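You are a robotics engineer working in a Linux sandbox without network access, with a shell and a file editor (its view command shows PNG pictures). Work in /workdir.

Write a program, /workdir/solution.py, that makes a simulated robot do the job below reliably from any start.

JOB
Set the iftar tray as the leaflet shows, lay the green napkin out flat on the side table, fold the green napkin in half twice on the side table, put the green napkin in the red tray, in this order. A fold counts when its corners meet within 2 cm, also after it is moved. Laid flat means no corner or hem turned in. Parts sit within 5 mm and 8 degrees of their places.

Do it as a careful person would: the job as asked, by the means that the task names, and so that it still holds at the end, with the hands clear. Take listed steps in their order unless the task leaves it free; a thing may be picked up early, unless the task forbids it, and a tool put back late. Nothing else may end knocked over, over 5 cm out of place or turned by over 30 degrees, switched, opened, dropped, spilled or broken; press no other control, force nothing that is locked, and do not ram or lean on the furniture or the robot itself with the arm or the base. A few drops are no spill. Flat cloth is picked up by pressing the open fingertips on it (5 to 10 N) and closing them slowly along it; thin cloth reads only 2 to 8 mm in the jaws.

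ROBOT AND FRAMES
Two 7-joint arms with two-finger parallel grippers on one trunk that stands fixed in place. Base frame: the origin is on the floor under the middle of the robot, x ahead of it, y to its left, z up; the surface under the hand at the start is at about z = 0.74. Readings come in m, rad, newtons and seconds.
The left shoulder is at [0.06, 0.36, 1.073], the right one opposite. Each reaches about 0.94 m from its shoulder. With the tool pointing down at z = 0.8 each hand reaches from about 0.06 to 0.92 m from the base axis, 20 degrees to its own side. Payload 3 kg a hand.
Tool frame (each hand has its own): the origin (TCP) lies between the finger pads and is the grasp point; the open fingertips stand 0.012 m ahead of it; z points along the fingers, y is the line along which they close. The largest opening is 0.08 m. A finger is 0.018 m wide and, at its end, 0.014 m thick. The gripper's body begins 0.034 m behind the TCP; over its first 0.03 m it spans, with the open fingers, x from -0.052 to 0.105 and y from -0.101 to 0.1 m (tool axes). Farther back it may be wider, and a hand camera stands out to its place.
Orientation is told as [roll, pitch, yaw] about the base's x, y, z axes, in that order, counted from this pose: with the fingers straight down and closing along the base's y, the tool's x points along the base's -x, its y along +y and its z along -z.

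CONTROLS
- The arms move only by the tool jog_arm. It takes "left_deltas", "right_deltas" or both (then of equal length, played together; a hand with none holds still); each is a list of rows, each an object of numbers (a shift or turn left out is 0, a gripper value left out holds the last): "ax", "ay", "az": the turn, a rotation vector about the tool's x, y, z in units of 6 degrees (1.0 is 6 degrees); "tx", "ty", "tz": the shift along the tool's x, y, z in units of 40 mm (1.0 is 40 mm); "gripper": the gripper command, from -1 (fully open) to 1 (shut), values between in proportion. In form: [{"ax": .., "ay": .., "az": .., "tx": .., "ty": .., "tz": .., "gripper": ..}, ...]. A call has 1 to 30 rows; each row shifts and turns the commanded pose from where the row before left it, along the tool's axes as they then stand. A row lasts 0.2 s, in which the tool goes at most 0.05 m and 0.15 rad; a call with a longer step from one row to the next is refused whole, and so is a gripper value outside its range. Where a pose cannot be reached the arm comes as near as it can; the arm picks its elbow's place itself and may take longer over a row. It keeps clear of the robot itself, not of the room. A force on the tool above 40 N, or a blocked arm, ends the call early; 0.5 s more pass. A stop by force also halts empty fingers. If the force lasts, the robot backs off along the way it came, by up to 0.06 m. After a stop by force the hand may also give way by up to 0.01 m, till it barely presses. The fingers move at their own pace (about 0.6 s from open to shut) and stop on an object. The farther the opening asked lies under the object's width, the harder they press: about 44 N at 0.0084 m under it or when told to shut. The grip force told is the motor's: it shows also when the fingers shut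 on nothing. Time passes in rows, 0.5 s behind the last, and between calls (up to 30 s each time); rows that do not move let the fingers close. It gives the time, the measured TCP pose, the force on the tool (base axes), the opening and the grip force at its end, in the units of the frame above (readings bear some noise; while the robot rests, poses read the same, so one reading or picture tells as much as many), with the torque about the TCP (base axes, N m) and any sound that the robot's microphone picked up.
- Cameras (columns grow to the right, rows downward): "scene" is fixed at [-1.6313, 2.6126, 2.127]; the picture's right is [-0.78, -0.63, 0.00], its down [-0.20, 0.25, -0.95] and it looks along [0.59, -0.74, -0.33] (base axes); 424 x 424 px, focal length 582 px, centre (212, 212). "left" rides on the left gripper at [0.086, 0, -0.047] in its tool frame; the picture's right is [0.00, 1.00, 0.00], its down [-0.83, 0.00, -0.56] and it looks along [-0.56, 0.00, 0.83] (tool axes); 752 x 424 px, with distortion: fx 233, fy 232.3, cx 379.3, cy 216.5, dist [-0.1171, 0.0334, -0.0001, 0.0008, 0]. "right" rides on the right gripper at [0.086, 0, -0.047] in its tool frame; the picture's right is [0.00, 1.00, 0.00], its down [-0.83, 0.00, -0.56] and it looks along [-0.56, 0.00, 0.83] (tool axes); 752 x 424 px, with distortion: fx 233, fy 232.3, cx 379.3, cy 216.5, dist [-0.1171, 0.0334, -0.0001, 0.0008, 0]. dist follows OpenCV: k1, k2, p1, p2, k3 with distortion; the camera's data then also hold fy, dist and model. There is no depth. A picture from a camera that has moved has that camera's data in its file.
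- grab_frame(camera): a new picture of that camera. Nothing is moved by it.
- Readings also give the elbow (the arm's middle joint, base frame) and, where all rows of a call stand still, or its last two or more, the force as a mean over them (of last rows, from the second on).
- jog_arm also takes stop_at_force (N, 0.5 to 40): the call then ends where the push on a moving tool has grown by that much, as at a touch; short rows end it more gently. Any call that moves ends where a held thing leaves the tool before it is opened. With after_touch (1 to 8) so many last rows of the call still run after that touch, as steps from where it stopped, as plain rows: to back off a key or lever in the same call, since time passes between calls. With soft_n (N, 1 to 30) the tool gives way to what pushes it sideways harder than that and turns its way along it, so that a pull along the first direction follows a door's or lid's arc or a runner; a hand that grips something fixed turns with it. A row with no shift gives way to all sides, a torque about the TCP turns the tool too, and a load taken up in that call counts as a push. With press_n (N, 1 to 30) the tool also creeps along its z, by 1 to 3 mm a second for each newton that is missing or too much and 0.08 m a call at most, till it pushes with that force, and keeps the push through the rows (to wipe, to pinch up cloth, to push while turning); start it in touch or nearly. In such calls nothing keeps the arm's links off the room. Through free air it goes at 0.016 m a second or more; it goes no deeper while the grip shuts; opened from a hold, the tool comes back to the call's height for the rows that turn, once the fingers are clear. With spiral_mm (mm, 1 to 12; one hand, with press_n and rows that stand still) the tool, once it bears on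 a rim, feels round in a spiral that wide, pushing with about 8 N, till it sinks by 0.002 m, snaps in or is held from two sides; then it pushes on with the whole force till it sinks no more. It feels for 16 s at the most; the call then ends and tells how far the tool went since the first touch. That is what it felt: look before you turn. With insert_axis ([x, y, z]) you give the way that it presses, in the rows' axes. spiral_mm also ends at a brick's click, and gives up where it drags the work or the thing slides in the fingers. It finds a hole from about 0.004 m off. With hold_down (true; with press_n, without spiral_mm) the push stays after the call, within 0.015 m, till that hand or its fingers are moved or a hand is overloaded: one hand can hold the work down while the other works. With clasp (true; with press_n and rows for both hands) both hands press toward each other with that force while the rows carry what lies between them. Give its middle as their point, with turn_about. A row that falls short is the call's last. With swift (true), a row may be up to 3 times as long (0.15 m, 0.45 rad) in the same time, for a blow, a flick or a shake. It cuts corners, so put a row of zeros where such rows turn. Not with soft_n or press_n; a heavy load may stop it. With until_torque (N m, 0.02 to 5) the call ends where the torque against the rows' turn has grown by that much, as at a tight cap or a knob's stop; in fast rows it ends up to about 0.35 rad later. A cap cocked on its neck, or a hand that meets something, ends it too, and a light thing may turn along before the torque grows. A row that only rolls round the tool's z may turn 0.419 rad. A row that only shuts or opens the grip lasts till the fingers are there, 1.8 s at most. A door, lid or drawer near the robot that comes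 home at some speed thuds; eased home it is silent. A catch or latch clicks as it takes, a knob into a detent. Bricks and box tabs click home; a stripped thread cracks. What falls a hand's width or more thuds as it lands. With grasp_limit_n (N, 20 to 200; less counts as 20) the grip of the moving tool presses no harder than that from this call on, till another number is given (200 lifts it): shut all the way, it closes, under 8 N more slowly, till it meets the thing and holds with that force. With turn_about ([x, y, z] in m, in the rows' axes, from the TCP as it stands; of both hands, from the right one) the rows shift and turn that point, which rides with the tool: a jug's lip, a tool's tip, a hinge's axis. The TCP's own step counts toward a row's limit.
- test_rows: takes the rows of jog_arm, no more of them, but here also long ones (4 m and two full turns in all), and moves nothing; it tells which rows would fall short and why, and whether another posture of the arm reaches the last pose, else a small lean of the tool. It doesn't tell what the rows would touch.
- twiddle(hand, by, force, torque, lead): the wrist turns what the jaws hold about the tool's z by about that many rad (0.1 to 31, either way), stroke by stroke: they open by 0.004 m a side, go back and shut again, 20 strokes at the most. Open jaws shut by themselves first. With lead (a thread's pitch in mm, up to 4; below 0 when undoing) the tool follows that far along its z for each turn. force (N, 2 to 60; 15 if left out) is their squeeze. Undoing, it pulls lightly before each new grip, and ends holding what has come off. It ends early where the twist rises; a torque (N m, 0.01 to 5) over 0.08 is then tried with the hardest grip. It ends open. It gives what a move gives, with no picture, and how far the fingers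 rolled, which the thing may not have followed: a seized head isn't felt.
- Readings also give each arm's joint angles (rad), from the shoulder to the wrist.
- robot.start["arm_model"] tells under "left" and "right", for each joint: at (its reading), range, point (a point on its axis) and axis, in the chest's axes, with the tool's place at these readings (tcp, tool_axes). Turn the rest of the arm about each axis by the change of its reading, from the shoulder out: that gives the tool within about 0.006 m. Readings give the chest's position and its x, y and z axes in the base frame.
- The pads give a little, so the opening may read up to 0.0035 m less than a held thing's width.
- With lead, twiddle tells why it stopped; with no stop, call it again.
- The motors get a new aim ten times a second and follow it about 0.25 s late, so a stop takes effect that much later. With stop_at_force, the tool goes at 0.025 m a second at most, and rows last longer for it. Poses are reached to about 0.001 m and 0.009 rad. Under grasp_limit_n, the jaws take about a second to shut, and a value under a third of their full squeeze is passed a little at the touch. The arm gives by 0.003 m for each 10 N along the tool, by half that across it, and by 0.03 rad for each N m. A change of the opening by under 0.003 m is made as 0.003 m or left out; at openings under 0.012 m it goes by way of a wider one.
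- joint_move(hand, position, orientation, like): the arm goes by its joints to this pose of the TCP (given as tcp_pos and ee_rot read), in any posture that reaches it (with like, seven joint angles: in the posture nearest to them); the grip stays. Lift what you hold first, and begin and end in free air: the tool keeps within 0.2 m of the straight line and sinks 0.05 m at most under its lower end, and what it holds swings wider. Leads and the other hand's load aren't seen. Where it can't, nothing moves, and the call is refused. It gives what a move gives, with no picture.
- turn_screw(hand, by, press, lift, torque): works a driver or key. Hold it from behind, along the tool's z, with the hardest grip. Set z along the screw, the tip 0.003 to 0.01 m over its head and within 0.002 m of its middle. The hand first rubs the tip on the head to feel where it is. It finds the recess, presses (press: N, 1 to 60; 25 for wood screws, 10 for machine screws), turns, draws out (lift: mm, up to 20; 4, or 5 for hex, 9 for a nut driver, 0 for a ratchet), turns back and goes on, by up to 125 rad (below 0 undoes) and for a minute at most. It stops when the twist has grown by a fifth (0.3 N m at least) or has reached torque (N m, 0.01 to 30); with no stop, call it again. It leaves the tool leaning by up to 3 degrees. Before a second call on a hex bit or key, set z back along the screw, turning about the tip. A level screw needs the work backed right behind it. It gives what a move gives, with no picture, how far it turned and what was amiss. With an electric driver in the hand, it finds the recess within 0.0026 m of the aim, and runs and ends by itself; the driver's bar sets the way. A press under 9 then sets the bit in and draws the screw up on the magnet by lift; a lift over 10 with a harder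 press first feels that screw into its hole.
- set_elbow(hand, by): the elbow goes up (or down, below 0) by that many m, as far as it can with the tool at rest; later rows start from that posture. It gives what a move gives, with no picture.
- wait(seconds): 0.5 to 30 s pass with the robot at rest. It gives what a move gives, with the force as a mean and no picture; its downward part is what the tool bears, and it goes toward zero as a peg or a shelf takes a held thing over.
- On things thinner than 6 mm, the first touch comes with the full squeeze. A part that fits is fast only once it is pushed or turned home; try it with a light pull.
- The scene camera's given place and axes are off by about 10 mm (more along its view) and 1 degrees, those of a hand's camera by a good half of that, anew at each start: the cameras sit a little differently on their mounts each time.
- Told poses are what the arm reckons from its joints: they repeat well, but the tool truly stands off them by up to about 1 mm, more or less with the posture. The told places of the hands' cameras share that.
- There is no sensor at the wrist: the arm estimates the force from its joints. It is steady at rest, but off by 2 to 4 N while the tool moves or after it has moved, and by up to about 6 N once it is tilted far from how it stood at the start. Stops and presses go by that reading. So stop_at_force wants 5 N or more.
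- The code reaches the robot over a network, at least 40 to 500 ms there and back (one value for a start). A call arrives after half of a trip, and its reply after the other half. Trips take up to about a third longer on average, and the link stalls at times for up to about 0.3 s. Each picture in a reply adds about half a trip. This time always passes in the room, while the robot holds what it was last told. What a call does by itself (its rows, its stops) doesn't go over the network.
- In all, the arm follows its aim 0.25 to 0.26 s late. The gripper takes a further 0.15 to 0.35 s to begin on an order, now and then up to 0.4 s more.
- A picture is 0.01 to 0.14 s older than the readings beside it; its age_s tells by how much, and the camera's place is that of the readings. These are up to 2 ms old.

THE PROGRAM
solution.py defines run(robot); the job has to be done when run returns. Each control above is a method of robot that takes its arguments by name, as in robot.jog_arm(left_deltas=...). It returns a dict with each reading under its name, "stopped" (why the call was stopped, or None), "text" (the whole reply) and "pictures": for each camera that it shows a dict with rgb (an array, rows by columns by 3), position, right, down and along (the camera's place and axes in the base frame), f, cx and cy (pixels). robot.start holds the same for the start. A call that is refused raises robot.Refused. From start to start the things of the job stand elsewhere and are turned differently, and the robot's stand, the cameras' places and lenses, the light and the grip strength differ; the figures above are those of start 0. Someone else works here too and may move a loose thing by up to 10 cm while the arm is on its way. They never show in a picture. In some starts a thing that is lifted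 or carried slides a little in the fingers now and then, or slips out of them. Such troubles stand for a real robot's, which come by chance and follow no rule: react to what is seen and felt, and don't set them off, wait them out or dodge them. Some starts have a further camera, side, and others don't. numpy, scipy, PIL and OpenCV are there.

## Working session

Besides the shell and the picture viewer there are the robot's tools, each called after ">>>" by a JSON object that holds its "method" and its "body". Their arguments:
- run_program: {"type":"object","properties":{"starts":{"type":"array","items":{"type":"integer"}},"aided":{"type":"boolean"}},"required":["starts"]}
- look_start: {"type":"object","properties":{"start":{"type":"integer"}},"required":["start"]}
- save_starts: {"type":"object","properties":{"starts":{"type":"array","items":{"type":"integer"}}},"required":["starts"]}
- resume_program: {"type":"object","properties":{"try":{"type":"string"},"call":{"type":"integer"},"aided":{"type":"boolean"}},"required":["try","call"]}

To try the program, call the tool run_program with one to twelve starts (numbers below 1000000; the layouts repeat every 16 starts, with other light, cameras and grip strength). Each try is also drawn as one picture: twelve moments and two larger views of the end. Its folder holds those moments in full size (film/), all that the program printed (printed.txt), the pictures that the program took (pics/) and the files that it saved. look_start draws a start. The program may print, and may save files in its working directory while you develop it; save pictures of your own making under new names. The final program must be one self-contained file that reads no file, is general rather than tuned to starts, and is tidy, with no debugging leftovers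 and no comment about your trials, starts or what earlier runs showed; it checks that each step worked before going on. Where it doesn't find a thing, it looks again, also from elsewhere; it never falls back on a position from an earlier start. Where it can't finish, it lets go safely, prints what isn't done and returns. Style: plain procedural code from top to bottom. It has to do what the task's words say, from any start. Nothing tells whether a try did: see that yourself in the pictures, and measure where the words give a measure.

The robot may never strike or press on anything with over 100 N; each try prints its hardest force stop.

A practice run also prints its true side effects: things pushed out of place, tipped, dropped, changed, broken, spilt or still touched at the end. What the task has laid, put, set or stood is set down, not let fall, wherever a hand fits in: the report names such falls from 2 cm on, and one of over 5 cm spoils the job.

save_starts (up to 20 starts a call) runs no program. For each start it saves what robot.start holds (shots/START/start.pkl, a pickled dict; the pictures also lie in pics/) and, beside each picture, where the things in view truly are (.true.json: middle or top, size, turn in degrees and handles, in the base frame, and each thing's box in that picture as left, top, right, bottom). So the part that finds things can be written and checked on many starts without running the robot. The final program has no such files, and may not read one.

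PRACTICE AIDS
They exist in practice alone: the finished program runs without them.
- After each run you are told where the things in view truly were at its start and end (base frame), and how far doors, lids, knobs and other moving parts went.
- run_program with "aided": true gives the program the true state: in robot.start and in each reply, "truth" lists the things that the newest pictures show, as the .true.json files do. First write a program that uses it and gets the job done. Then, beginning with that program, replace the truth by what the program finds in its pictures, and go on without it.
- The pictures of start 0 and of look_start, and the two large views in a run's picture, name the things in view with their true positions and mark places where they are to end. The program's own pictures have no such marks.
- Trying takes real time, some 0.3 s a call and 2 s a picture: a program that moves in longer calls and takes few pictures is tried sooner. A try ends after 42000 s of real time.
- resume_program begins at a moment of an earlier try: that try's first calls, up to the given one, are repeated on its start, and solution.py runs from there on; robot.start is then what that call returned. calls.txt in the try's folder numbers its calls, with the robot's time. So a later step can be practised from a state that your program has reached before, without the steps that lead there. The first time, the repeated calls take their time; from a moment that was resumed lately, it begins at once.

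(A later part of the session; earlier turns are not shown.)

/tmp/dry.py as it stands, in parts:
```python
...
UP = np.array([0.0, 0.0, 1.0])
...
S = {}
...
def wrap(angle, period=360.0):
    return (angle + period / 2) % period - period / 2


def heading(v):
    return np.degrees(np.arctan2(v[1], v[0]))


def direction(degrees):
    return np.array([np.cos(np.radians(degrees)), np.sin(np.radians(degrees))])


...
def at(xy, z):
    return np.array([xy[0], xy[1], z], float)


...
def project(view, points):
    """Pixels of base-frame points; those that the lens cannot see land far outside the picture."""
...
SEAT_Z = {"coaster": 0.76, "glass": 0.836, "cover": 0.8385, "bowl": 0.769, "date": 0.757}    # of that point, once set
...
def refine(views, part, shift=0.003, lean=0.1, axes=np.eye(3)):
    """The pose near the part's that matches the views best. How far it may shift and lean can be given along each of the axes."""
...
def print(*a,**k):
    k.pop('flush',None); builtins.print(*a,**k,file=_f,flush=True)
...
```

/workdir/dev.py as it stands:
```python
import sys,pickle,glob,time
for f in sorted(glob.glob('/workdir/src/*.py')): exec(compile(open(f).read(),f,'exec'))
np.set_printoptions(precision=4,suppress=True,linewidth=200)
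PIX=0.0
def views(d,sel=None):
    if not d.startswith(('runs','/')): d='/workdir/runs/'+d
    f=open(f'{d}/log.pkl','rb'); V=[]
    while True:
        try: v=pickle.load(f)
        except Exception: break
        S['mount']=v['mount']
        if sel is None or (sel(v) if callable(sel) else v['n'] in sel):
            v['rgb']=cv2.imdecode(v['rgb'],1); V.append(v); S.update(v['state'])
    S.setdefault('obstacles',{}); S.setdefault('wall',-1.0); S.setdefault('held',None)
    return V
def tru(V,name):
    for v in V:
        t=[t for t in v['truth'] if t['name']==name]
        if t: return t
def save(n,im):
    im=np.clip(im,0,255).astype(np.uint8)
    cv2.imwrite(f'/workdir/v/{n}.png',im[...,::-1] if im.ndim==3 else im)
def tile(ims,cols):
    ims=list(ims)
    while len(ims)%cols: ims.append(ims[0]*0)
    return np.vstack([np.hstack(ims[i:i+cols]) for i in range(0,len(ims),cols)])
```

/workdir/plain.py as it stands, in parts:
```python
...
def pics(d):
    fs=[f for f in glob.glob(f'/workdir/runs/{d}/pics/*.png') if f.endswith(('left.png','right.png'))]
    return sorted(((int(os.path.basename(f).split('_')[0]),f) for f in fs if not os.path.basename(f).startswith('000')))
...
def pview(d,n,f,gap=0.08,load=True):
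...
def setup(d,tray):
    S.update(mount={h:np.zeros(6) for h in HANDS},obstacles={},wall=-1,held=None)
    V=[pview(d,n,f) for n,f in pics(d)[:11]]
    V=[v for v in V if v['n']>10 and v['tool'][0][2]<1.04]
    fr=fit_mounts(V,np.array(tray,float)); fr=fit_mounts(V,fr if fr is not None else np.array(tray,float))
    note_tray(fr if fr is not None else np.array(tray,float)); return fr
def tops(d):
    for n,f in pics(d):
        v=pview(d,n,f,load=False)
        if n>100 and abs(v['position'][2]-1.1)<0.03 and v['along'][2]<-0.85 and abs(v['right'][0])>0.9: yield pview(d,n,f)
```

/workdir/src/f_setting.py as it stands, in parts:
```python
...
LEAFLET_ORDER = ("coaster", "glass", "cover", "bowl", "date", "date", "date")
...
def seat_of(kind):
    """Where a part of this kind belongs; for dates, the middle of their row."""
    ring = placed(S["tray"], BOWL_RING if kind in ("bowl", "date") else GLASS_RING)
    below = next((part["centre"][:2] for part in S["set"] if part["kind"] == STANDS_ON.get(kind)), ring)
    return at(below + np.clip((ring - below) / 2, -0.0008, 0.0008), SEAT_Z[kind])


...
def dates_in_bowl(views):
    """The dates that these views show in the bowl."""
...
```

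View /workdir/runs/126_start141/film.png

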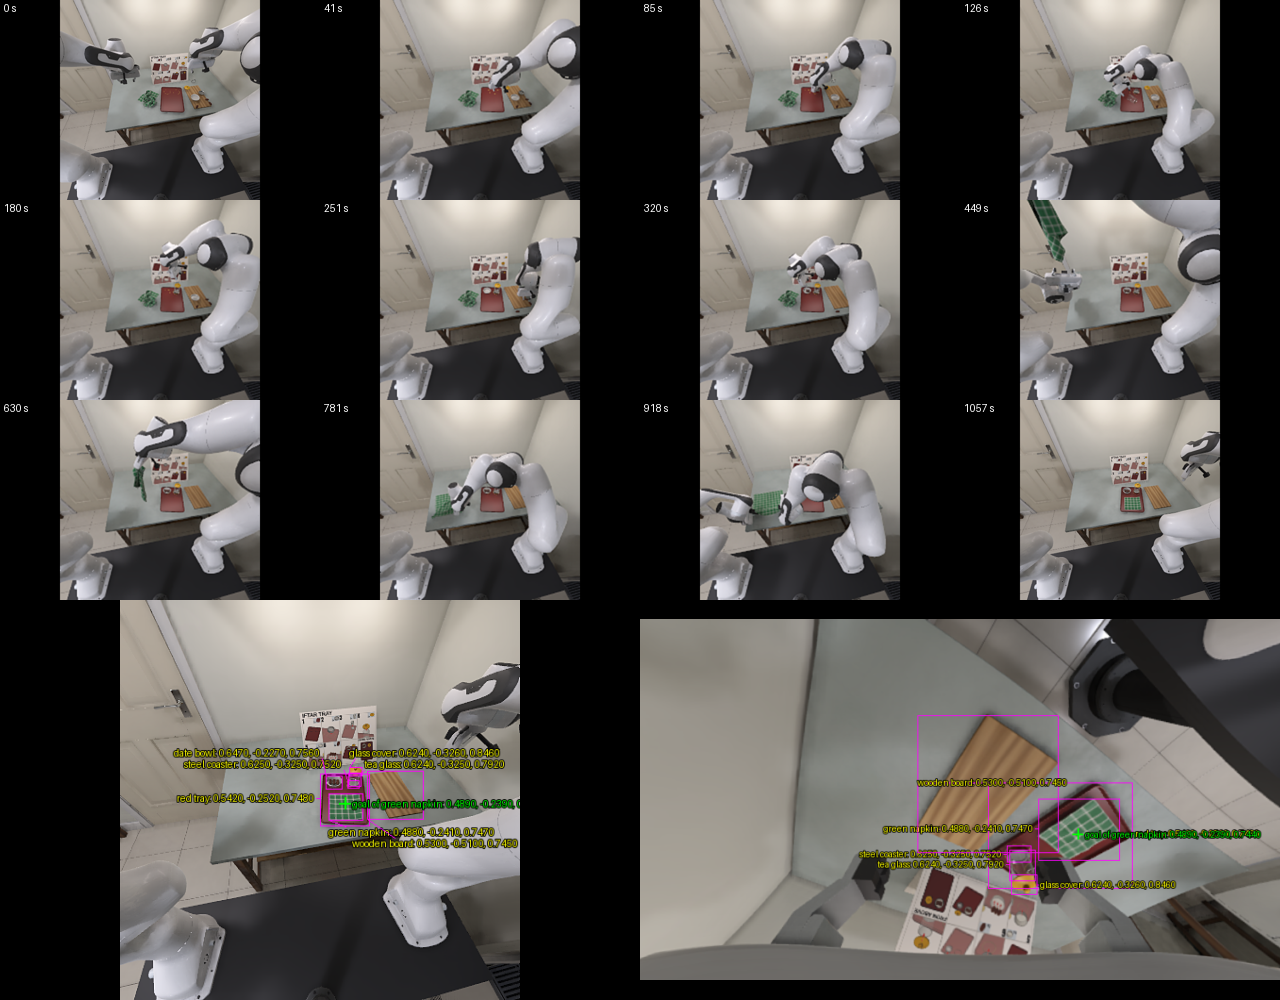

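View /workdir/runs/126_start132/film.png

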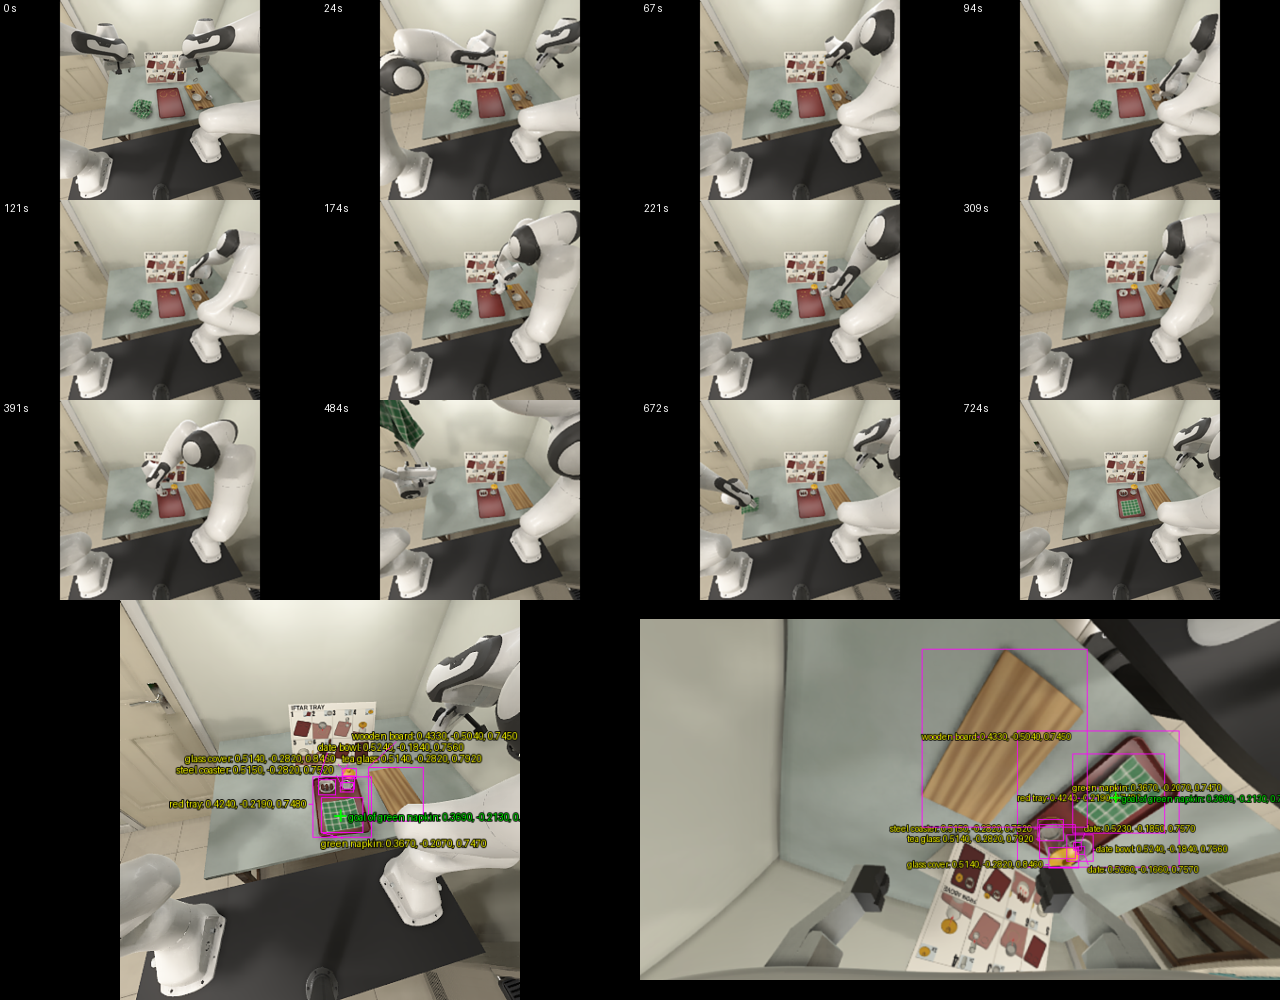

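```bash
cd /workdir; cat plain.py; cat t69.py; cat src/f_setting.py
```

```text
# offline views from plain (unaided) runs
exec(open('/workdir/dev.py').read())
import json,os
def jl(f): return json.load(open(f[:-4]+'.json'))
def pics(d):
    fs=[f for f in glob.glob(f'/workdir/runs/{d}/pics/*.png') if f.endswith(('left.png','right.png'))]
    return sorted(((int(os.path.basename(f).split('_')[0]),f) for f in fs if not os.path.basename(f).startswith('000')))
CAL={}
def pview(d,n,f,gap=0.08,load=True):
    hand='left' if f.endswith('left.png') else 'right'
    j=jl(f); A=np.array([j['right'],j['down'],j['along']]).T
    if (d,hand) not in CAL:
        j0=jl(f'/workdir/runs/{d}/pics/000_{hand}.png'); A0=np.array([j0['right'],j0['down'],j0['along']]).T
        CAL[d,hand]=A0
    axes=Rotation.from_matrix(A@CAMERA_AXES.T).as_matrix()
    v=dict(j,hand=hand,gap=gap,n=n,tool=(np.array(j['position'])-axes@CAMERA_PLACE,axes))
    if load: v['rgb']=cv2.imread(f)[...,::-1].copy()
    return v
def setup(d,tray):
    S.update(mount={h:np.zeros(6) for h in HANDS},obstacles={},wall=-1,held=None)
    V=[pview(d,n,f) for n,f in pics(d)[:11]]
    V=[v for v in V if v['n']>10 and v['tool'][0][2]<1.04]
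    fr=fit_mounts(V,np.array(tray,float)); fr=fit_mounts(V,fr if fr is not None else np.array(tray,float))
    note_tray(fr if fr is not None else np.array(tray,float)); return fr
def tops(d):
    for n,f in pics(d):
        v=pview(d,n,f,load=False)
        if n>100 and abs(v['position'][2]-1.1)<0.03 and v['along'][2]<-0.85 and abs(v['right'][0])>0.9: yield pview(d,n,f)
exec(open('plain.py').read())
from multiprocessing import Pool
def one(a):
    s,tr,b=a
    d=f'122_start{s}'; setup(d,tr); S['set']=[{'kind':'bowl','centre':at(b,SEAT_Z['bowl']),'axis':UP}]; S['loose']=[]
    first=next(tops(d))['n']; out=[]
    for n,f in pics(d):
        if n<first and f.endswith('right.png'):
            v=pview(d,n,f,load=False); p,A=v['tool']
            if p[2]<.85:
                near=np.linalg.norm(p[:2]-b)<.06
                t=f"{n}:{'B' if near else 'g'} p{pitch_of(A):.0f} r{np.degrees(np.arcsin(A[2,1])):.0f} z{p[2]*1000:.0f}"
                out.append(t)
    v=[pview(d,n,f) for n,f in pics(d) if n<first][-2:]
    S['set']=[{'kind':k,'centre':at(b,SEAT_Z['bowl']) if k=='bowl' else seat_of(k),'axis':UP} for k in LEAFLET_ORDER[:4]]
    S['set']+=dates_in_bowl(v)
    return s,out[-13:],np.round(np.array(row_so_far())*1000,1)
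for r in Pool(5).map(one,((116,[.424,-.219,-97],[.525,-.185]),(117,[.45,-.042,-88],[.544,.007]),(122,[.423,-.036,-91],[.521,.008]),(113,[.529,-.245,-99],[.633,-.215]),(121,[.464,.047,-85],[.557,.101]))): print(*r)


# ---------------------------------------------------------------- setting the tray with the right hand

LEAFLET_ORDER = ("coaster", "glass", "cover", "bowl", "date", "date", "date")
STANDS_ON = {"glass": "coaster", "cover": "glass", "date": "bowl"}
FIRST_DATE = LEAFLET_ORDER.index("date")
DATE_PLACES = (0.0, 0.019, -0.019)    # side by side in the bowl, toward the glass
DATE_IN_HAND = np.array([0.0, 0.0, 0.0085])
STANCES_OVER_BOWL = ((0, 0), (0, -8), (0, -16), (180, 24), (180, 30), (180, 36))    # the hand's yaw from the tray's, and its pitch
YAWS = range(0, 360, 15)
# Circles that make up each part: how far along its axis, and their radius.
PROFILE = {"coaster": ((0, 0.03), (-0.016, 0.027)),
           "glass": np.linspace((0, 0.029), (-0.088, 0.024), 9),
           "cover": ((-0.009, 0.025), (0, 0.031), (0.005, 0.018), (0.024, 0.007)),
           "bowl": ((0, 0.042), (0, 0.039), (-0.004, 0.038), (-0.008, 0.0365), (-0.025, 0.034)),
           "date": ((-0.017, 0.004), (-0.009, 0.008), (0, 0.009), (0.009, 0.008), (0.017, 0.004))}
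# For each way of gripping: the opening to come with, and the least and the most that the jaws read on the part.
JAWS = {"coaster": (0.08, 0.05, 0.064), "glass": (0.08, 0.054, 0.062), "cover": (0.044, 0.009, 0.02), "bowl": (0.026, 0.0012, 0.008),
        "date": (0.05, 0.0322, 0.038), "date by its ends": (0.05, 0.0322, 0.038), "date across": (0.031, 0.0147, 0.026),
        "date askew": (0.046, 0.0147, 0.038), "glass across": (0.076, 0.045, 0.062)}
LIGHT_GRIP = 0.0012   # dates are soft: the jaws close only this far beyond the least that they may read


def points_of(part):
    ring = circle(72) @ crosswise(part["axis"], np.array([0.6, 0.5, 0.62]))
    return np.vstack([part["centre"] + along * part["axis"] + radius * ring for along, radius in PROFILE[part["kind"]]])


def note_parts(*more):
    S["obstacles"]["parts"] = np.vstack([np.zeros((0, 3))] + [points_of(part) for part in (*S["loose"], *S["set"], *more)])


def close_views(middle, views=()):
    """These views, and as many more from close by as make two."""
    views = list(views)
    for more in (50, -20, 100):
        if len(views) < 2:
            views += filter(None, [look_at("right", middle, bearing("right", middle) + more, 30, 0.2)])
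    require(views, "there is no room for a close look")
    return views


def look_closer(part, views=()):
    """The part as two close views show it near the pose it was last known in, or None if it is not there."""
    middle = middle_of(part)
    views = close_views(middle, views)
    if part["kind"] == "date":
        part = best_of(views, "date", *resting_poses("date", middle[:2]))
    part = measured(views, part)
    return part if is_there(part) and part["match"] > 0.19 else None


def survey(spots, kinds):
    """Look down on these spots (x, y and the way to look) for the board and for the parts of these kinds that are not yet set."""
    views = list(filter(None, [look_at("right", at(spot, BOARD_Z), spot[2], 30, 0.28) for spot in spots]))
    require(views, "there is no room to look for the parts")
    board = None if "board" in S else find_board(views)
    if board is not None:
        S["board"] = board
        S["obstacles"]["board"] = raised(placed(board, plan_grid(-BOARD_HALF, BOARD_HALF + 0.001, 0.005).reshape(-1, 2)), BOARD_Z - 0.003)
    S["loose"] = [part for part in S["loose"] if part["kind"] not in kinds]
    for kind in kinds:
        missing = LEAFLET_ORDER[len(S["set"]):].count(kind)
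        if missing:
            found = find_parts(views, kind, S["loose"] + S["set"], 3 if kind == "glass" else missing)
            sure = (look_closer(part) if kind == "glass" and part["match"] < 0.32 else part for part in found)
            S["loose"] += itertools.islice(filter(None, sure), missing)
            note_parts()


def loose_parts(kind):
    """The parts of this kind that lie about, looked for where the last one was lost and then from ever new places."""
    if "lost at" in S:
        xy = S.pop("lost at")
        survey([np.r_[xy, bearing("right", xy) + more] for more in (-20, 40, 100)], [kind])
    for spots in (((-0.15, -0.24, 80), (0.02, -0.34, 80), (0.17, -0.3, 80)),
                  ((0.12, -0.12, 70), (0.0, 0.0, 60), (-0.1, -0.16, 60)),
                  ((-0.1, -0.38, 20), (0.05, -0.22, 0), (0.2, -0.42, 10))):
        if all(part["kind"] != kind for part in S["loose"]):
            survey(np.array(spots) + at(S["tray"], 0), ("cover", "bowl", "coaster", "date", "glass"))
    found = [part for part in S["loose"] if part["kind"] == kind]
    require(found, f"no {kind} is to be seen")
    return found


def tipped(axis, slope):
    """The least turn that gives this axis that slope in degrees."""
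    return turn(np.cross(axis, UP), slope - np.degrees(np.arcsin(np.clip(axis[2], -1, 1))))


def grips_of(part, how, pitch=0.0):
    """Poses in which the hand may grip the part in this way, each with how much less it is liked."""
    centre, axis = part["centre"], part["axis"]
    along = heading(axis)
    if how == "glass across":
        return [((middle_of(part) + slide * axis + 0.005 * UP, attitude(along + more, lean, roll)), abs(lean) + abs(roll) + 1000 * abs(slide))
                for more, lean, roll, slide in itertools.product((0, 180), (0, -15, 15), (0, -15, 15), (0, -0.015, 0.015, -0.028, 0.028))]
    if how in ("date across", "date askew"):
        turns = [(attitude(along + more, lean), abs(wrap(more, 180)) + 2 * abs(lean)) for more in YAWS for lean in (0, -24, 24, -38, 38)
                 if how == "date askew" or abs(wrap(more, 180)) <= 30]
        return [((centre - rise * axes[:, 2] + slide * axes[:, 0], axes), askew / 3 + 3000 * (abs(slide) + rise))
                for axes, askew in turns for rise in (0.0075, 0.01) for slide in (0, -0.005, 0.005)]
    if how in ("date", "date by its ends"):
        leans = (0, -8, 8, -20, 20, -36, 36) if how != "date" or tries_near(centre) > 3 else (0,)
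        turns = [(attitude(along + more, pitch + lean), 2 * abs(lean)) for more in (90, -90) for lean in leans if abs(pitch + lean) < 46]
        return [((centre - axes @ DATE_IN_HAND, axes), dislike) for axes, dislike in turns if tilt_of(part) < 12]
    if on_its_side(part):
        return [((centre - 0.016 * axis, attitude(along, lean)), 55 - lean) for lean in (55, 48)]
    level = tipped(axis, 90).T
    if how == "bowl":
        walls = [(level @ attitude(yaw), side, lean) for yaw in YAWS for side in (1, -1) for lean in (16, 6)]
        return [((centre + side * 0.04 * axes[:, 1], turn(axes[:, 0], side * lean) @ axes), 32 - 2 * lean) for axes, side, lean in walls]
    rise = {"coaster": 0.0, "glass": -0.012, "cover": 0.022}[how]
    return [((centre + (rise + shallow) * axis, level @ attitude(yaw, lean)), abs(lean) + 3000 * shallow)
            for yaw in YAWS for lean in (0, -14, 14) for shallow in (0.0, 0.004)]


def ease(goal, opening):
    """How much room hand and arm have in this pose, and how little the wrist is twisted. Below 0 there is no room."""
    wrist, twist, bend = wrist_of("right", *goal)
    tips = goal[0] + np.vstack([box_corners(*box.T) for box in hand_boxes(opening)[:2]]) @ goal[1].T
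    room = min(clearance(*goal, opening, ("held",)) - S["margin"], tips[:, 2].min() - TABLE_Z - 0.001,
               reach_margin("right", *goal) + 0.03, np.linalg.norm(wrist[:2]) - FOLDED_ARM, 0.001 * (bend + 22))
    return room if room < 0 else 0.05 + min(room, 0.012) + 0.1 * min(reach_margin("right", *goal), 0.03) - 0.012 * (twist / 120) ** 2


def backed(goal, distance):
    return goal[0] - distance * goal[1][:, 2], goal[1]


def lifted(goal, height):
    return goal[0] + height * UP, goal[1]


def ranked(grips, opening):
    """The poses among the grips that leave room, the easiest first."""
    eased = [(ease(goal, opening), dislike, goal) for goal, dislike in grips]
    return [goal for room, _, goal in sorted(eased, key=lambda e: 0.0004 * e[1] - e[0]) if room > 0]


def with_room_at_seat(part, grips):
    """Those of the grips round an upright part with which it can also be put on its seat, liked the more the easier that is."""
    kind = part["kind"]
    there = grips_of(dict(part, centre=seat_of(kind), axis=UP), kind)
    rooms = np.reshape([ease(goal, JAWS[kind][0]) for goal, _ in there], (len(YAWS), -1)).max(0)
    return [(goal, dislike - 2500 * room) for (goal, dislike), room in zip(grips, itertools.cycle(rooms)) if room > 0]


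def come_near(goals, near, opening):
    """Take the hand to the pose near the first of the goals that the arm reaches, and give that goal, or None."""
    for goal in goals[:10]:
        path = route("right", near(goal), 0.0, opening)
        if feasible({"right": path + [goal]}):
            follow({"right": path}, step=0.035 if S["held"] else 0.045, opening=None if S["held"] else opening)
            return goal
    return None


def most_like(goals, goal):
    require(goals, "the hand finds no room")
    return min(goals, key=lambda g: np.linalg.norm(g[0] - goal[0]) + 0.1 * np.linalg.norm(g[1] - goal[1]))


def in_hand():
    """The held part in the base frame, after a check that the jaws still read its width."""
    held, (place, axes) = S["held"], pose("right")
    require(JAWS[held["how"]][1] < gap("right") < JAWS[held["how"]][2], f"the {held['kind']} is not in the fingers")
    return dict(held, centre=place + axes @ held["centre"], axis=axes @ held["axis"])


def note_held(part):
    place, axes = pose("right")
    S["held"] = dict(part, centre=(part["centre"] - place) @ axes, axis=part["axis"] @ axes)


def grip_softly(how):
    """Close the jaws on a date step by step, and no farther once it holds them back."""
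    for opening in np.arange(JAWS["date"][1], JAWS[how][1] - 0.001, -0.0035) - LIGHT_GRIP:
        set_fingers("right", opening, grasp_limit_n=20)
        if S["reading"]["right_finger_force"] > 2.5:
            break


def take(part, how, pitch=0.0):
    """Look at the part once more from just above it, grip it and lift it. Tells whether there was room for this grip."""
    kind, opening = part["kind"], JAWS[how][0]
    note_parts()
    grips = grips_of(part, how, pitch)
    goals = ranked(grips if kind == "date" or on_its_side(part) else with_room_at_seat(part, grips), opening)
    note_parts(part)
    straighten("right")
    goal = come_near(goals, lambda g: backed(g, 0.065 if kind == "glass" else 0.05), opening)
    if goal is None:
        return False
    view = look("right")
    require(is_there(measured([view], part)), f"the {kind} is no longer where it was seen")
    part = measured([view, view], part, part["views"])
    note_parts()
    goal = most_like([grip for grip, _ in grips_of(part, how, pitch) if ease(grip, opening) > -0.004], goal)
    follow({"right": [backed(goal, 0.04), goal]}, step=0.003 if kind == "date" else 0.005, stop_at_force=8)
    if kind == "date":
        grip_softly(how)
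    else:
        set_fingers("right", 0.0, grasp_limit_n=25)
    closing = pose("right")[1][:, 1] * (how != "bowl")
    note_held(dict(part, how=how, origin=goal, centre=part["centre"] - closing * ((part["centre"] - pose("right")[0]) @ closing)))
    in_hand()
    move("right", *lifted(goal, 0.035), step=0.015)
    return True


def ways_to_put(centre, slope):
    """Poses of the hand that bring the held part's own point to centre, its axis at that slope."""
    level = pose("right")[1] if S["held"]["kind"] == "date" else tipped(in_hand()["axis"], slope) @ pose("right")[1]
    return [(centre - axes @ S["held"]["centre"], axes) for axes in (turn(UP, yaw) @ level for yaw in YAWS)]


def set_down(goal, leeway=0.012):
    """Lower the held part to goal or till it touches, let it go and draw the hand back."""
    move("right", *lifted(goal, 0.022), step=0.015)
    kind = in_hand()["kind"]
    jog(rows_along({"right": [lifted(goal, height) for height in (0.004, 0.002, 0.001, 0.0)]}, 0.004), stop_at_force=7)
    in_hand()
    require(pose("right")[0][2] < goal[0][2] + leeway, f"the {kind} met something on its way down")
    set_fingers("right", min(gap("right") + (0.005 if kind == "date" else 0.016), MAX_GAP))
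    S["held"] = None
    move("right", *backed(pose("right"), 0.055), step=0.015)


def look_after(part):
    """The part as it is seen, from where the hand stands and from above, near the pose in which it was let go."""
    note_parts(part)
    S["lost at"] = middle_of(part)[:2]
    seen = look_closer(part, [look("right")])
    require(seen, f"the {part['kind']} is not where it was let go")
    return seen


def lay_ready(part, pitch):
    """Move a lying glass or a date, that cannot be gripped as its place needs, to a spot where it can."""
    kind = part["kind"]
    require(any(take(part, how) for how in JAWS if how.startswith(kind + " ")), f"the hand finds no room at the {kind}")
    if kind == "glass":
        middle, slope = at(placed(S["tray"], [0, -0.03]), TRAY_Z + GLASS_LYING), np.degrees(GLASS_SLOPE)
    else:
        spots = placed(S.get("board", S["tray"]), plan_grid([-0.1, -0.04], [0.101, 0.041], 0.02).reshape(-1, 2))
        spot = max(spots, key=lambda xy: min(np.linalg.norm(S["obstacles"]["parts"][:, :2] - xy, axis=1).min(), 0.09)
                   - 0.5 * abs(np.linalg.norm(xy - SHOULDER["right"][:2]) - 0.42) + 0.2 * np.linalg.norm(xy - seat_of("cover")[:2]))
        middle, slope = at(spot, surface_z(spot) + HEIGHT[kind] + 0.001 + 0.008 * abs(in_hand()["axis"][2])), 0

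    def laid(axes):
        axis = axes @ S["held"]["axis"]
        axis = tipped(axis, slope) @ axis
        return {"kind": kind, "axis": axis, "centre": middle + axis * (HEIGHT[kind] / 2 if kind == "glass" else 0)}

    goals = [(laid(axes)["centre"] - axes @ S["held"]["centre"], axes) for _, axes in ways_to_put(middle, slope)]
    after = [max(ease(grip, JAWS[kind][0]) - 0.0004 * dislike for grip, dislike in grips_of(laid(goal[1]), kind, pitch)) for goal in goals]
    opening = gap("right") + 0.016
    goal = come_near(ranked([(g, -2500 * room) for g, room in zip(goals, after) if room > 0], opening), lambda g: lifted(g, 0.035), opening)
    require(goal, f"the hand finds no room to lay the {kind} down")
    part = laid(goal[1])
    set_down(goal)
    S["loose"].append(look_after(part))


def seat_of(kind):
    """Where a part of this kind belongs; for dates, the middle of their row."""
    ring = placed(S["tray"], BOWL_RING if kind in ("bowl", "date") else GLASS_RING)
    below = next((part["centre"][:2] for part in S["set"] if part["kind"] == STANDS_ON.get(kind)), ring)
    return at(below + np.clip((ring - below) / 2, -0.0008, 0.0008), SEAT_Z[kind])


def in_row(along):
    """The place in the bowl that far along the row of dates."""
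    return seat_of("date") + along * at(direction(S["tray"][2]), 0)


def row_so_far():
    """How far along the row each date in the bowl lies."""
    return [(date["centre"] - seat_of("date"))[:2] @ direction(S["tray"][2]) for date in S["set"][FIRST_DATE:]]


def row_is_true():
    """Whether each of the three dates in the bowl lies within 5 mm of its place."""
    return np.abs(np.sort(row_so_far()) - np.sort(DATE_PLACES)).max() < 0.005


def next_in_row():
    """The place for the next date, moved a little where a neighbour leaves it too little room."""
    free = list(DATE_PLACES)
    for along in row_so_far():
        del free[np.abs(np.subtract(free, along)).argmin()]
    crowding = sum(np.sign(free[0] - along) * max(2 * RADIUS["date"] + 0.0005 - abs(free[0] - along), 0) for along in row_so_far())
    return in_row(free[0] + np.clip(crowding, -0.0025, 0.0025))


def dates_in_bowl(views):
    """The dates that these views show in the bowl."""
    row, across = at(direction(S["tray"][2]), 0), raised(direction(S["tray"][2] + np.array([70, 80, 90, 100, 110])).T, 0)
    centres = seat_of("date") + np.multiply.outer(np.arange(-0.026, 0.027, 0.002), row)
    guesses = [best_of(views, "date", np.repeat(centre + np.outer([-0.003, 0, 0.003], across[2]), 5, 0), np.tile(across, (3, 1))) for centre in centres]
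    dates = []
    for guess in sorted(guesses, key=lambda date: -date["match"]):
        if guess["match"] > 0.15 and all(abs((guess["centre"] - date["centre"]) @ row) > 0.014 for date in dates):
            dates += filter(is_there, [refine(views, guess, (0.001, 0.001, 0), (0.05, 0.05, 0))])
    return dates[:len(DATE_PLACES)]


def count_dates(*views):
    """Look into the bowl, and take the dates that lie in it as set."""
    S["set"][FIRST_DATE:] = dates_in_bowl(close_views(seat_of("date"), views))
    note_parts()


def pitch_of(axes):
    return np.degrees(np.arcsin(axes[2, 0]))


def over_bowl(offset):
    """Poses, as low as the fingers get, that hold a date over its place: they do not fit between it and the bowl's wall.

    Those that bring a held date down on a flat side come first, as it then does not roll."""
    goals, seat = [], next_in_row()
    for (more, pitch), roll in itertools.product(STANCES_OVER_BOWL, (0, -7, 7)):
        axes = attitude(S["tray"][2] + more, pitch, roll)
        poses = ((seat + height * UP - axes @ offset, axes) for height in np.arange(0.009, 0.024, 0.0005))
        goals += itertools.islice((p for p in poses if clearance(*p, 0.041, ("held",)) > 0.0015), 1)
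    goals = [goal for goal in goals if min(ease(lifted(goal, height), 0.04) for height in (0.012, 0.02, 0.03)) > 0]

    def dislike(goal):
        on_edge = abs(wrap(pitch_of(goal[1]) - pitch_of(S["held"]["origin"][1]), DATE_FACET)) if S["held"] else 0
        return goal[0][2] + 0.1 * abs(goal[1][2, 1]) + 0.005 * (wrist_of("right", *goal)[1] / 110) ** 4 + 0.0003 * on_edge

    return sorted(goals, key=dislike)


def check_seat(view, kind):
    """Measure in this view what the part is to sit on. Tells whether that is still there."""
    if kind not in STANDS_ON:
        return kind == "bowl" or len(ring_pixels(view, seat_of(kind)[:2], 0.004)) > 20
    step = LEAFLET_ORDER.index(STANDS_ON[kind])
    below = refine([view], dict(S["set"][step], axis=UP), (0.002, 0.002, 0), 0)
    if below["match"] < 0.17:
        del S["set"][step:]
        return False
    if np.linalg.norm(below["centre"] - S["set"][step]["centre"]) > 0.0025:
        S["set"][step] = below
        note_parts()
    return True


def ways_to_seat(kind):
    if kind == "date":
        return over_bowl(S["held"]["centre"])
    return ranked([(goal, 0) for goal in ways_to_put(seat_of(kind), 90)], min(gap("right") + 0.016, MAX_GAP))


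def bring_to_seat(kind):
    """Carry the held part over its seat, look at both once more, and set it down."""
    for _ in range(3):
        goal = come_near(ways_to_seat(kind), lambda g: lifted(g, 0.045), gap("right"))
        require(goal, f"the hand finds no room at the seat of the {kind}")
        view = look("right")
        if kind != "date":
            note_held(refine([view], in_hand(), (0, 0, 0.002), 0))
        if check_seat(view, kind):
            set_down(most_like(ways_to_seat(kind), goal), 0.006 if kind == "glass" else 0.012)
            return
        require(kind == "coaster" and find_tray("right"), f"the seat of the {kind} is no longer where it was")
    raise RuntimeError("the tray does not keep still")


def behind_date(along, side, axes, height, apart):
    """The pose in which the shut fingertips, that high over the bowl's floor, stand so far apart behind a date on its way to that side."""
    lowest = (box_corners([-0.009, 0.009], [-0.014, 0.014], [TIP]) @ axes.T)[:, 2].min()
    for back in np.arange(0, 0.035, 0.0003):
        place = in_row(along - side * back) + (height - HEIGHT["date"] - lowest) * UP
        across, _, ahead = (in_row(along) - place) @ axes
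        if np.hypot(max(abs(across) - 0.009, 0), max(ahead - TIP, 0)) > HEIGHT["date"] + apart:
            break
    return place, axes


def ways_to_push(along):
    """First and last poses of pushes that bring a date to the place at its side, the deepest first. The tips rise as it rolls."""
    side = np.sign(along)
    for height, roll, (more, pitch) in itertools.product(np.arange(0.002, 0.012, 0.001), (0, -7, 7), STANCES_OVER_BOWL):
        axes = attitude(S["tray"][2] + more, pitch, roll)
        start, end = behind_date(along, side, axes, height, 0.002), behind_date(side * DATE_PLACES[1], side, axes, height + 0.002, 0.0)
        if min(clearance(*start, 0.0), clearance(*end, 0.0)) > 0.001 and min(ease(lifted(start, 0.03), 0.0), ease(lifted(end, 0.025), 0.0)) > 0:
            yield start, end


def push_aside(along):
    """Push the first date, that has not stayed in the bowl's middle, on to the place at that side with the shut fingertips."""
    del S["set"][FIRST_DATE:]
    note_parts()
    start, end = next(ways_to_push(along), (None, None))
    require(start and come_near([start], lambda g: lifted(g, 0.045), 0.0), "the hand finds no room in the bowl")
    follow({"right": [start, end]}, step=0.002, stop_at_force=6)
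    follow({"right": [lifted(start, 0.012), lifted(start, 0.05)]}, step=0.01)
    count_dates(look("right"))


def check_set(kind):
    """Look at the part that was just let go on its seat. It counts as set if it is in its place, and as loose if not."""
    if kind == "date":
        S["lost at"] = seat_of(kind)[:2]
        count_dates(look("right"))
        for _ in range(2):
            if len(row_so_far()) == 1 and 0.003 < abs(row_so_far()[0]) < DATE_PLACES[1] - 0.003:
                push_aside(row_so_far()[0])
    else:
        part = look_after({"kind": kind, "centre": seat_of(kind), "axis": UP})
        if np.linalg.norm((part["centre"] - seat_of(kind))[:2]) < 0.003 and tilt_of(part) < 7:
            S["set"].append(dict(part, centre=at(part["centre"], SEAT_Z[kind])))
        else:
            S["loose"].append(part)


def set_next_part():
    """Do what comes next for the leaflet's next part, and count it as set once it is seen in its place.

    A date is gripped at the pitch that the hand has over the bowl, so that it comes down on the side that it lay on."""
    kind, pitch = LEAFLET_ORDER[len(S["set"])], 0.0
    if kind == "date":
        goals = over_bowl(DATE_IN_HAND)
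        require(goals, "the hand finds no room over the bowl")
        pitch = pitch_of(goals[0][1])
    part = max(loose_parts(kind), key=lambda p: reach_margin("right", p["centre"], attitude(45)) + 5 * p["centre"][2] - tries_near(p["centre"]))
    tries = tries_near(part["centre"])
    S["tried"].append(part["centre"][:2])
    S["lost at"], S["margin"] = middle_of(part)[:2], max(0.004 - 0.001 * tries, 0.001)
    S["loose"] = [other_part for other_part in S["loose"] if other_part is not part]
    part = tries and look_closer(part) or part
    if take(part, kind, pitch):
        bring_to_seat(kind)
        check_set(kind)
    else:
        require(kind == "date" or on_its_side(part), f"the hand finds no room at the {kind}")
        lay_ready(part, pitch)
    del S["lost at"]
    note_parts()


def put_back():
    """After a step on the tray broke off: set a part that is still held back where it was, and rise."""
    attempt(move, "right", *lifted(pose("right"), 0.04), step=0.007)
    if S["held"] and gap("right") < (JAWS[S["held"]["how"]][1] if S["held"]["kind"] == "date" else 0.0012):
        S["lost at"] = pose("right")[0][:2]
    elif S["held"]:
        come_near([S["held"]["origin"]], lambda g: lifted(g, 0.035), gap("right"))
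        jog(rows_along({"right": [(at(pose("right")[0], S["held"]["origin"][0][2]), pose("right")[1])]}, 0.005), stop_at_force=7)
        set_fingers("right", min(gap("right") + 0.016, MAX_GAP))
        attempt(move, "right", *backed(pose("right"), 0.055), step=0.015)
    S["held"] = None
    attempt(move, "right", *in_reach("right", at(pose("right")[0], max(pose("right")[0][2], 0.88)), pose("right")[1]))


def set_tray():
    """Set the parts in the leaflet's order. Tells whether all of them were set."""
    for _ in range(32):
        if len(S["set"]) < len(LEAFLET_ORDER) and not attempt(set_next_part):
            put_back()
            if len(S["set"]) >= FIRST_DATE:
                attempt(count_dates)
    return len(S["set"]) == len(LEAFLET_ORDER)


def look_round():
    """Find tray, leaflet and table, and measure how both cameras sit on the hands."""
    move("left", [0.45, pose("left")[0][1] + 0.2, 1.07])
    require(find_tray("right"), "the tray is not to be seen")
    require(locate_leaflet("right"), "the leaflet is not to be seen")
    park("right")
    views = calibrate("left", [])
    require(measure_table(), "the table's edges are not to be seen")
    park("left")
    calibrate("right", views)
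```

```bash
cd /workdir; cat t68.py; grep -v test_rows runs/126_start135/calls.txt | awk '$2>225 && $2<420' | tr '\n' ';' | cut -c1-4000; echo; ls runs/126_start135/pics | grep png | tr '\n' ' '
```

```text
exec(open('plain.py').read())
ims=[]
for s,tr,b in((116,[.424,-.219,-97],[.525,-.185]),(117,[.45,-.042,-88],[.544,.007]),(122,[.423,-.036,-91],[.521,.008]),(113,[.529,-.245,-99],[.633,-.215])):
    d=f'122_start{s}'; setup(d,tr); S['set']=[{'kind':'bowl','centre':at(b,SEAT_Z['bowl']),'axis':UP}]; S['loose']=[]
    first=next(tops(d))['n']; row=[]
    for n,f in pics(d):
        if n<first and f.endswith('right.png'):
            v=pview(d,n,f,load=False)
            to=at(b,.757)-v['position']
            if np.linalg.norm(to)<.3 and unit(to)@v['along']>.93:
                v=pview(d,n,f); px=project(v,at(b,.757)[None])[0]; r=int(233*.06/np.linalg.norm(to)); 
                im=cv2.resize(cv2.getRectSubPix(v['rgb'],(2*r,2*r),tuple(map(float,px))),(160,160))
                cv2.putText(im,f"{s}/{n} p{pitch_of(v['tool'][1]):.0f}",(2,14),0,.45,(0,255,0),1); row.append(im)
    row=row[-12:]; ims+=row+[row[0]*0]*(12-len(row))
save('a',tile(ims,12))
166 225.1 s jog_arm;167 225.3 s grab_frame;169 230.6 s jog_arm;170 232.7 s jog_arm;172 234.2 s jog_arm;175 240.5 s jog_arm;176 240.7 s grab_frame;178 242.9 s jog_arm;179 245.3 s jog_arm;180 246.9 s jog_arm;182 248.6 s jog_arm;183 248.8 s grab_frame;186 251.9 s jog_arm;187 252.1 s grab_frame;190 260.1 s jog_arm;192 267.0 s jog_arm;193 267.9 s jog_arm;195 270.3 s jog_arm;196 270.5 s grab_frame;199 274.0 s jog_arm;200 274.2 s grab_frame;203 277.1 s jog_arm;204 280.1 s joint_move;207 288.2 s jog_arm;208 288.4 s grab_frame;210 293.6 s jog_arm;211 296.2 s jog_arm;213 297.7 s jog_arm;216 302.3 s jog_arm;218 303.5 s jog_arm;219 305.4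 s jog_arm;220 307.0 s jog_arm;222 308.7 s jog_arm;223 309.0 s grab_frame;226 313.2 s jog_arm;227 313.4 s grab_frame;229 316.6 s jog_arm;231 317.8 s jog_arm;234 320.2 s jog_arm;235 320.4 s grab_frame;238 325.1 s jog_arm;239 325.3 s grab_frame;242 329.0 s jog_arm;243 329.2 s grab_frame;246 333.3 s jog_arm;247 333.6 s grab_frame;250 337.9 s jog_arm;251 338.1 s grab_frame;253 344.3 s jog_arm;255 345.4 s jog_arm;256 348.2 s joint_move;259 351.2 s jog_arm;260 351.5 s grab_frame;263 355.9 s jog_arm;264 356.1 s grab_frame;267 359.5 s jog_arm;268 359.7 s grab_frame;271 364.0 s jog_arm;272 364.2 s grab_frame;275 368.4 s jog_arm;276 368.6 s grab_frame;279 378.8 s jog_arm;280 379.0 s grab_frame;282 386.4 s jog_arm;283 388.3 s jog_arm;285 389.8 s jog_arm;288 394.0 s jog_arm;290 395.1 s jog_arm;291 396.8 s jog_arm;292 398.4 s jog_arm;294 400.1 s jog_arm;295 400.3 s grab_frame;298 404.8 s jog_arm;299 405.1 s grab_frame;302 413.6 s jog_arm;303 413.8 s grab_frame;305 419.6 s jog_arm;

000_left.png 000_right.png 000_scene.png 005_right.png 009_right.png 016_left.png 021_left.png 025_left.png 031_left.png 036_left.png 044_right.png 049_right.png 053_right.png 059_right.png 065_right.png 074_right.png 080_right.png 091_right.png 099_right.png 1004_right.png 1008_right.png 1013_right.png 1017_right.png 1021_right.png 1032_right.png 1036_right.png 1040_right.png 1044_right.png 1048_right.png 1052_right.png 1060_right.png 1065_right.png 1069_right.png 1073_right.png 1077_right.png 1088_right.png 108_right.png 1092_right.png 1096_right.png 1100_right.png 1104_right.png 1108_right.png 1117_right.png 1121_right.png 1125_right.png 1129_right.png 1133_right.png 113_right.png 1144_right.png 1148_right.png 1152_right.png 1156_right.png 1160_right.png 1164_right.png 1172_right.png 1177_right.png 1181_right.png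 1185_right.png 1189_right.png 1193_right.png 124_right.png 132_right.png 136_right.png 141_right.png 151_right.png 159_right.png 163_right.png 168_right.png 178_right.png 185_right.png 190_right.png 194_right.png 204_right.png 212_right.png 216_right.png 226_right.png 231_right.png 239_right.png 256_right.png 260_right.png 268_right.png 273_right.png 277_right.png 281_right.png 285_right.png 295_right.png 299_right.png 303_right.png 308_right.png 312_right.png 316_right.png 332_right.png 336_right.png 341_right.png 367_right.png 371_right.png 376_right.png 380_right.png 384_right.png 388_right.png 416_right.png 420_right.png 424_right.png 428_right.png 432_right.png 441_right.png 445_right.png 449_right.png 475_right.png 483_right.png 487_right.png 492_right.png 496_right.png 500_right.png 508_right.png 516_right.png 532_right.png 536_right.png 545_right.png 554_right.png 561_right.png 565_right.png 569_right.png 573_right.png 578_right.png 603_right.png 608_right.png 612_right.png 616_right.png 620_right.png 624_right.png 628_right.png 637_right.png 641_right.png 645_right.png 649_right.png 653_right.png 657_right.png 661_right.png 665_right.png 691_right.png 695_right.png 699_right.png 703_right.png 708_right.png 712_right.png 716_right.png 724_right.png 728_right.png 732_right.png 736_right.png 740_right.png 745_right.png 749_right.png 753_right.png 763_right.png 767_right.png 771_right.png 775_right.png 779_right.png 783_right.png 788_right.png 796_right.png 800_right.png 804_right.png 808_right.png 812_right.png 816_right.png 820_right.png 825_right.png 850_right.png 854_right.png 858_right.png 862_right.png 866_right.png 871_right.png 875_right.png 883_right.png 887_right.png 891_right.png 895_right.png 899_right.png 903_right.png 907_right.png 911_right.png 921_right.png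 929_right.png 933_right.png 937_right.png 941_right.png 945_right.png 949_right.png 958_right.png 962_right.png 966_right.png 976_right.png 980_right.png 984_right.png 988_right.png 992_right.png 996_right.png 
```

```bash
cd /workdir; cat > t80.py <<'E'
exec(open('plain.py').read())
import sys
d='126_start135'
def sheet(ns,name):
    ims=[]
    for n in ns:
        im=cv2.imread(f'runs/{d}/pics/{n}_right.png')[...,::-1][:,140:620].copy()
        im=cv2.resize(im,(400,353)); cv2.putText(im,str(n),(4,20),0,.7,(0,255,0),2); ims.append(im)
    save(name,tile(ims,4))
sheet([216,226,231,239,256,260,268,295,299,316,332,336,367,371,416,441],'a')
sheet([475,483,508,516,532,536,545,554,603,691,763,850,883,921,929,958],'b')
E
python t80.py; ls -t v | head -3
cat > t81.py <<'E'
exec(open('plain.py').read())
from multiprocessing import Pool
def one(a):
    s,tr,b=a
    d=f'126_start{s}'; fr=setup(d,tr); S['loose']=[]
    first=next(tops(d))['n']
    S['set']=[]
    S['set']=[{'kind':k,'centre':at(b,SEAT_Z['bowl']) if k=='bowl' else seat_of(k),'axis':UP} for k in LEAFLET_ORDER[:4]]
    v=[pview(d,n,f) for n,f in pics(d) if n<first][-2:]
    bowl=refine(v,S['set'][3],(0.002,0.002,0),0)
    ds=dates_in_bowl(v); row=at(direction(S['tray'][2]),0); acr=np.cross(UP,row)
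    out=[(round((x['centre']-bowl['centre'])@row*1000,1),round((x['centre']-bowl['centre'])@acr*1000,1),round(wrap(heading(x['axis'])-S['tray'][2]-90,180),1)) for x in ds]
    ims=[]
    for w in v:
        to=at(b,.757)-w['position']; px=project(w,at(b,.757)[None])[0]; r=int(233*.06/np.linalg.norm(to))
        ims.append(cv2.resize(cv2.getRectSubPix(w['rgb'],(2*r,2*r),tuple(map(float,px))),(400,400),interpolation=cv2.INTER_CUBIC))
    return (s,np.round(S['tray'],4),np.round(bowl['centre'],4),out),ims
R=Pool(2).map(one,((132,[.424,-.219,-97],[.524,-.184]),(141,[.542,-.252,-103],[.647,-.227])))
for r in R: print(*r[0])
save('c',tile(R[0][1]+R[1][1],4))
E
python t81.py
```

```text
b.png
a.png
c.png
132 [  0.4235  -0.2198 -97.0434] [ 0.5233 -0.1851  0.769 ] [(np.float64(-18.5), np.float64(0.6), np.float64(0.5)), (np.float64(1.1), np.float64(-0.5), np.float64(-0.4)), (np.float64(23.5), np.float64(-0.2), np.float64(-2.1))]
141 [   0.5424   -0.2532 -102.7854] [ 0.6479 -0.2275  0.769 ] [(np.float64(-17.8), np.float64(0.0), np.float64(2.0)), (np.float64(19.8), np.float64(-0.7), np.float64(-3.2)), (np.float64(0.8), np.float64(0.4), np.float64(-1.7))]
```

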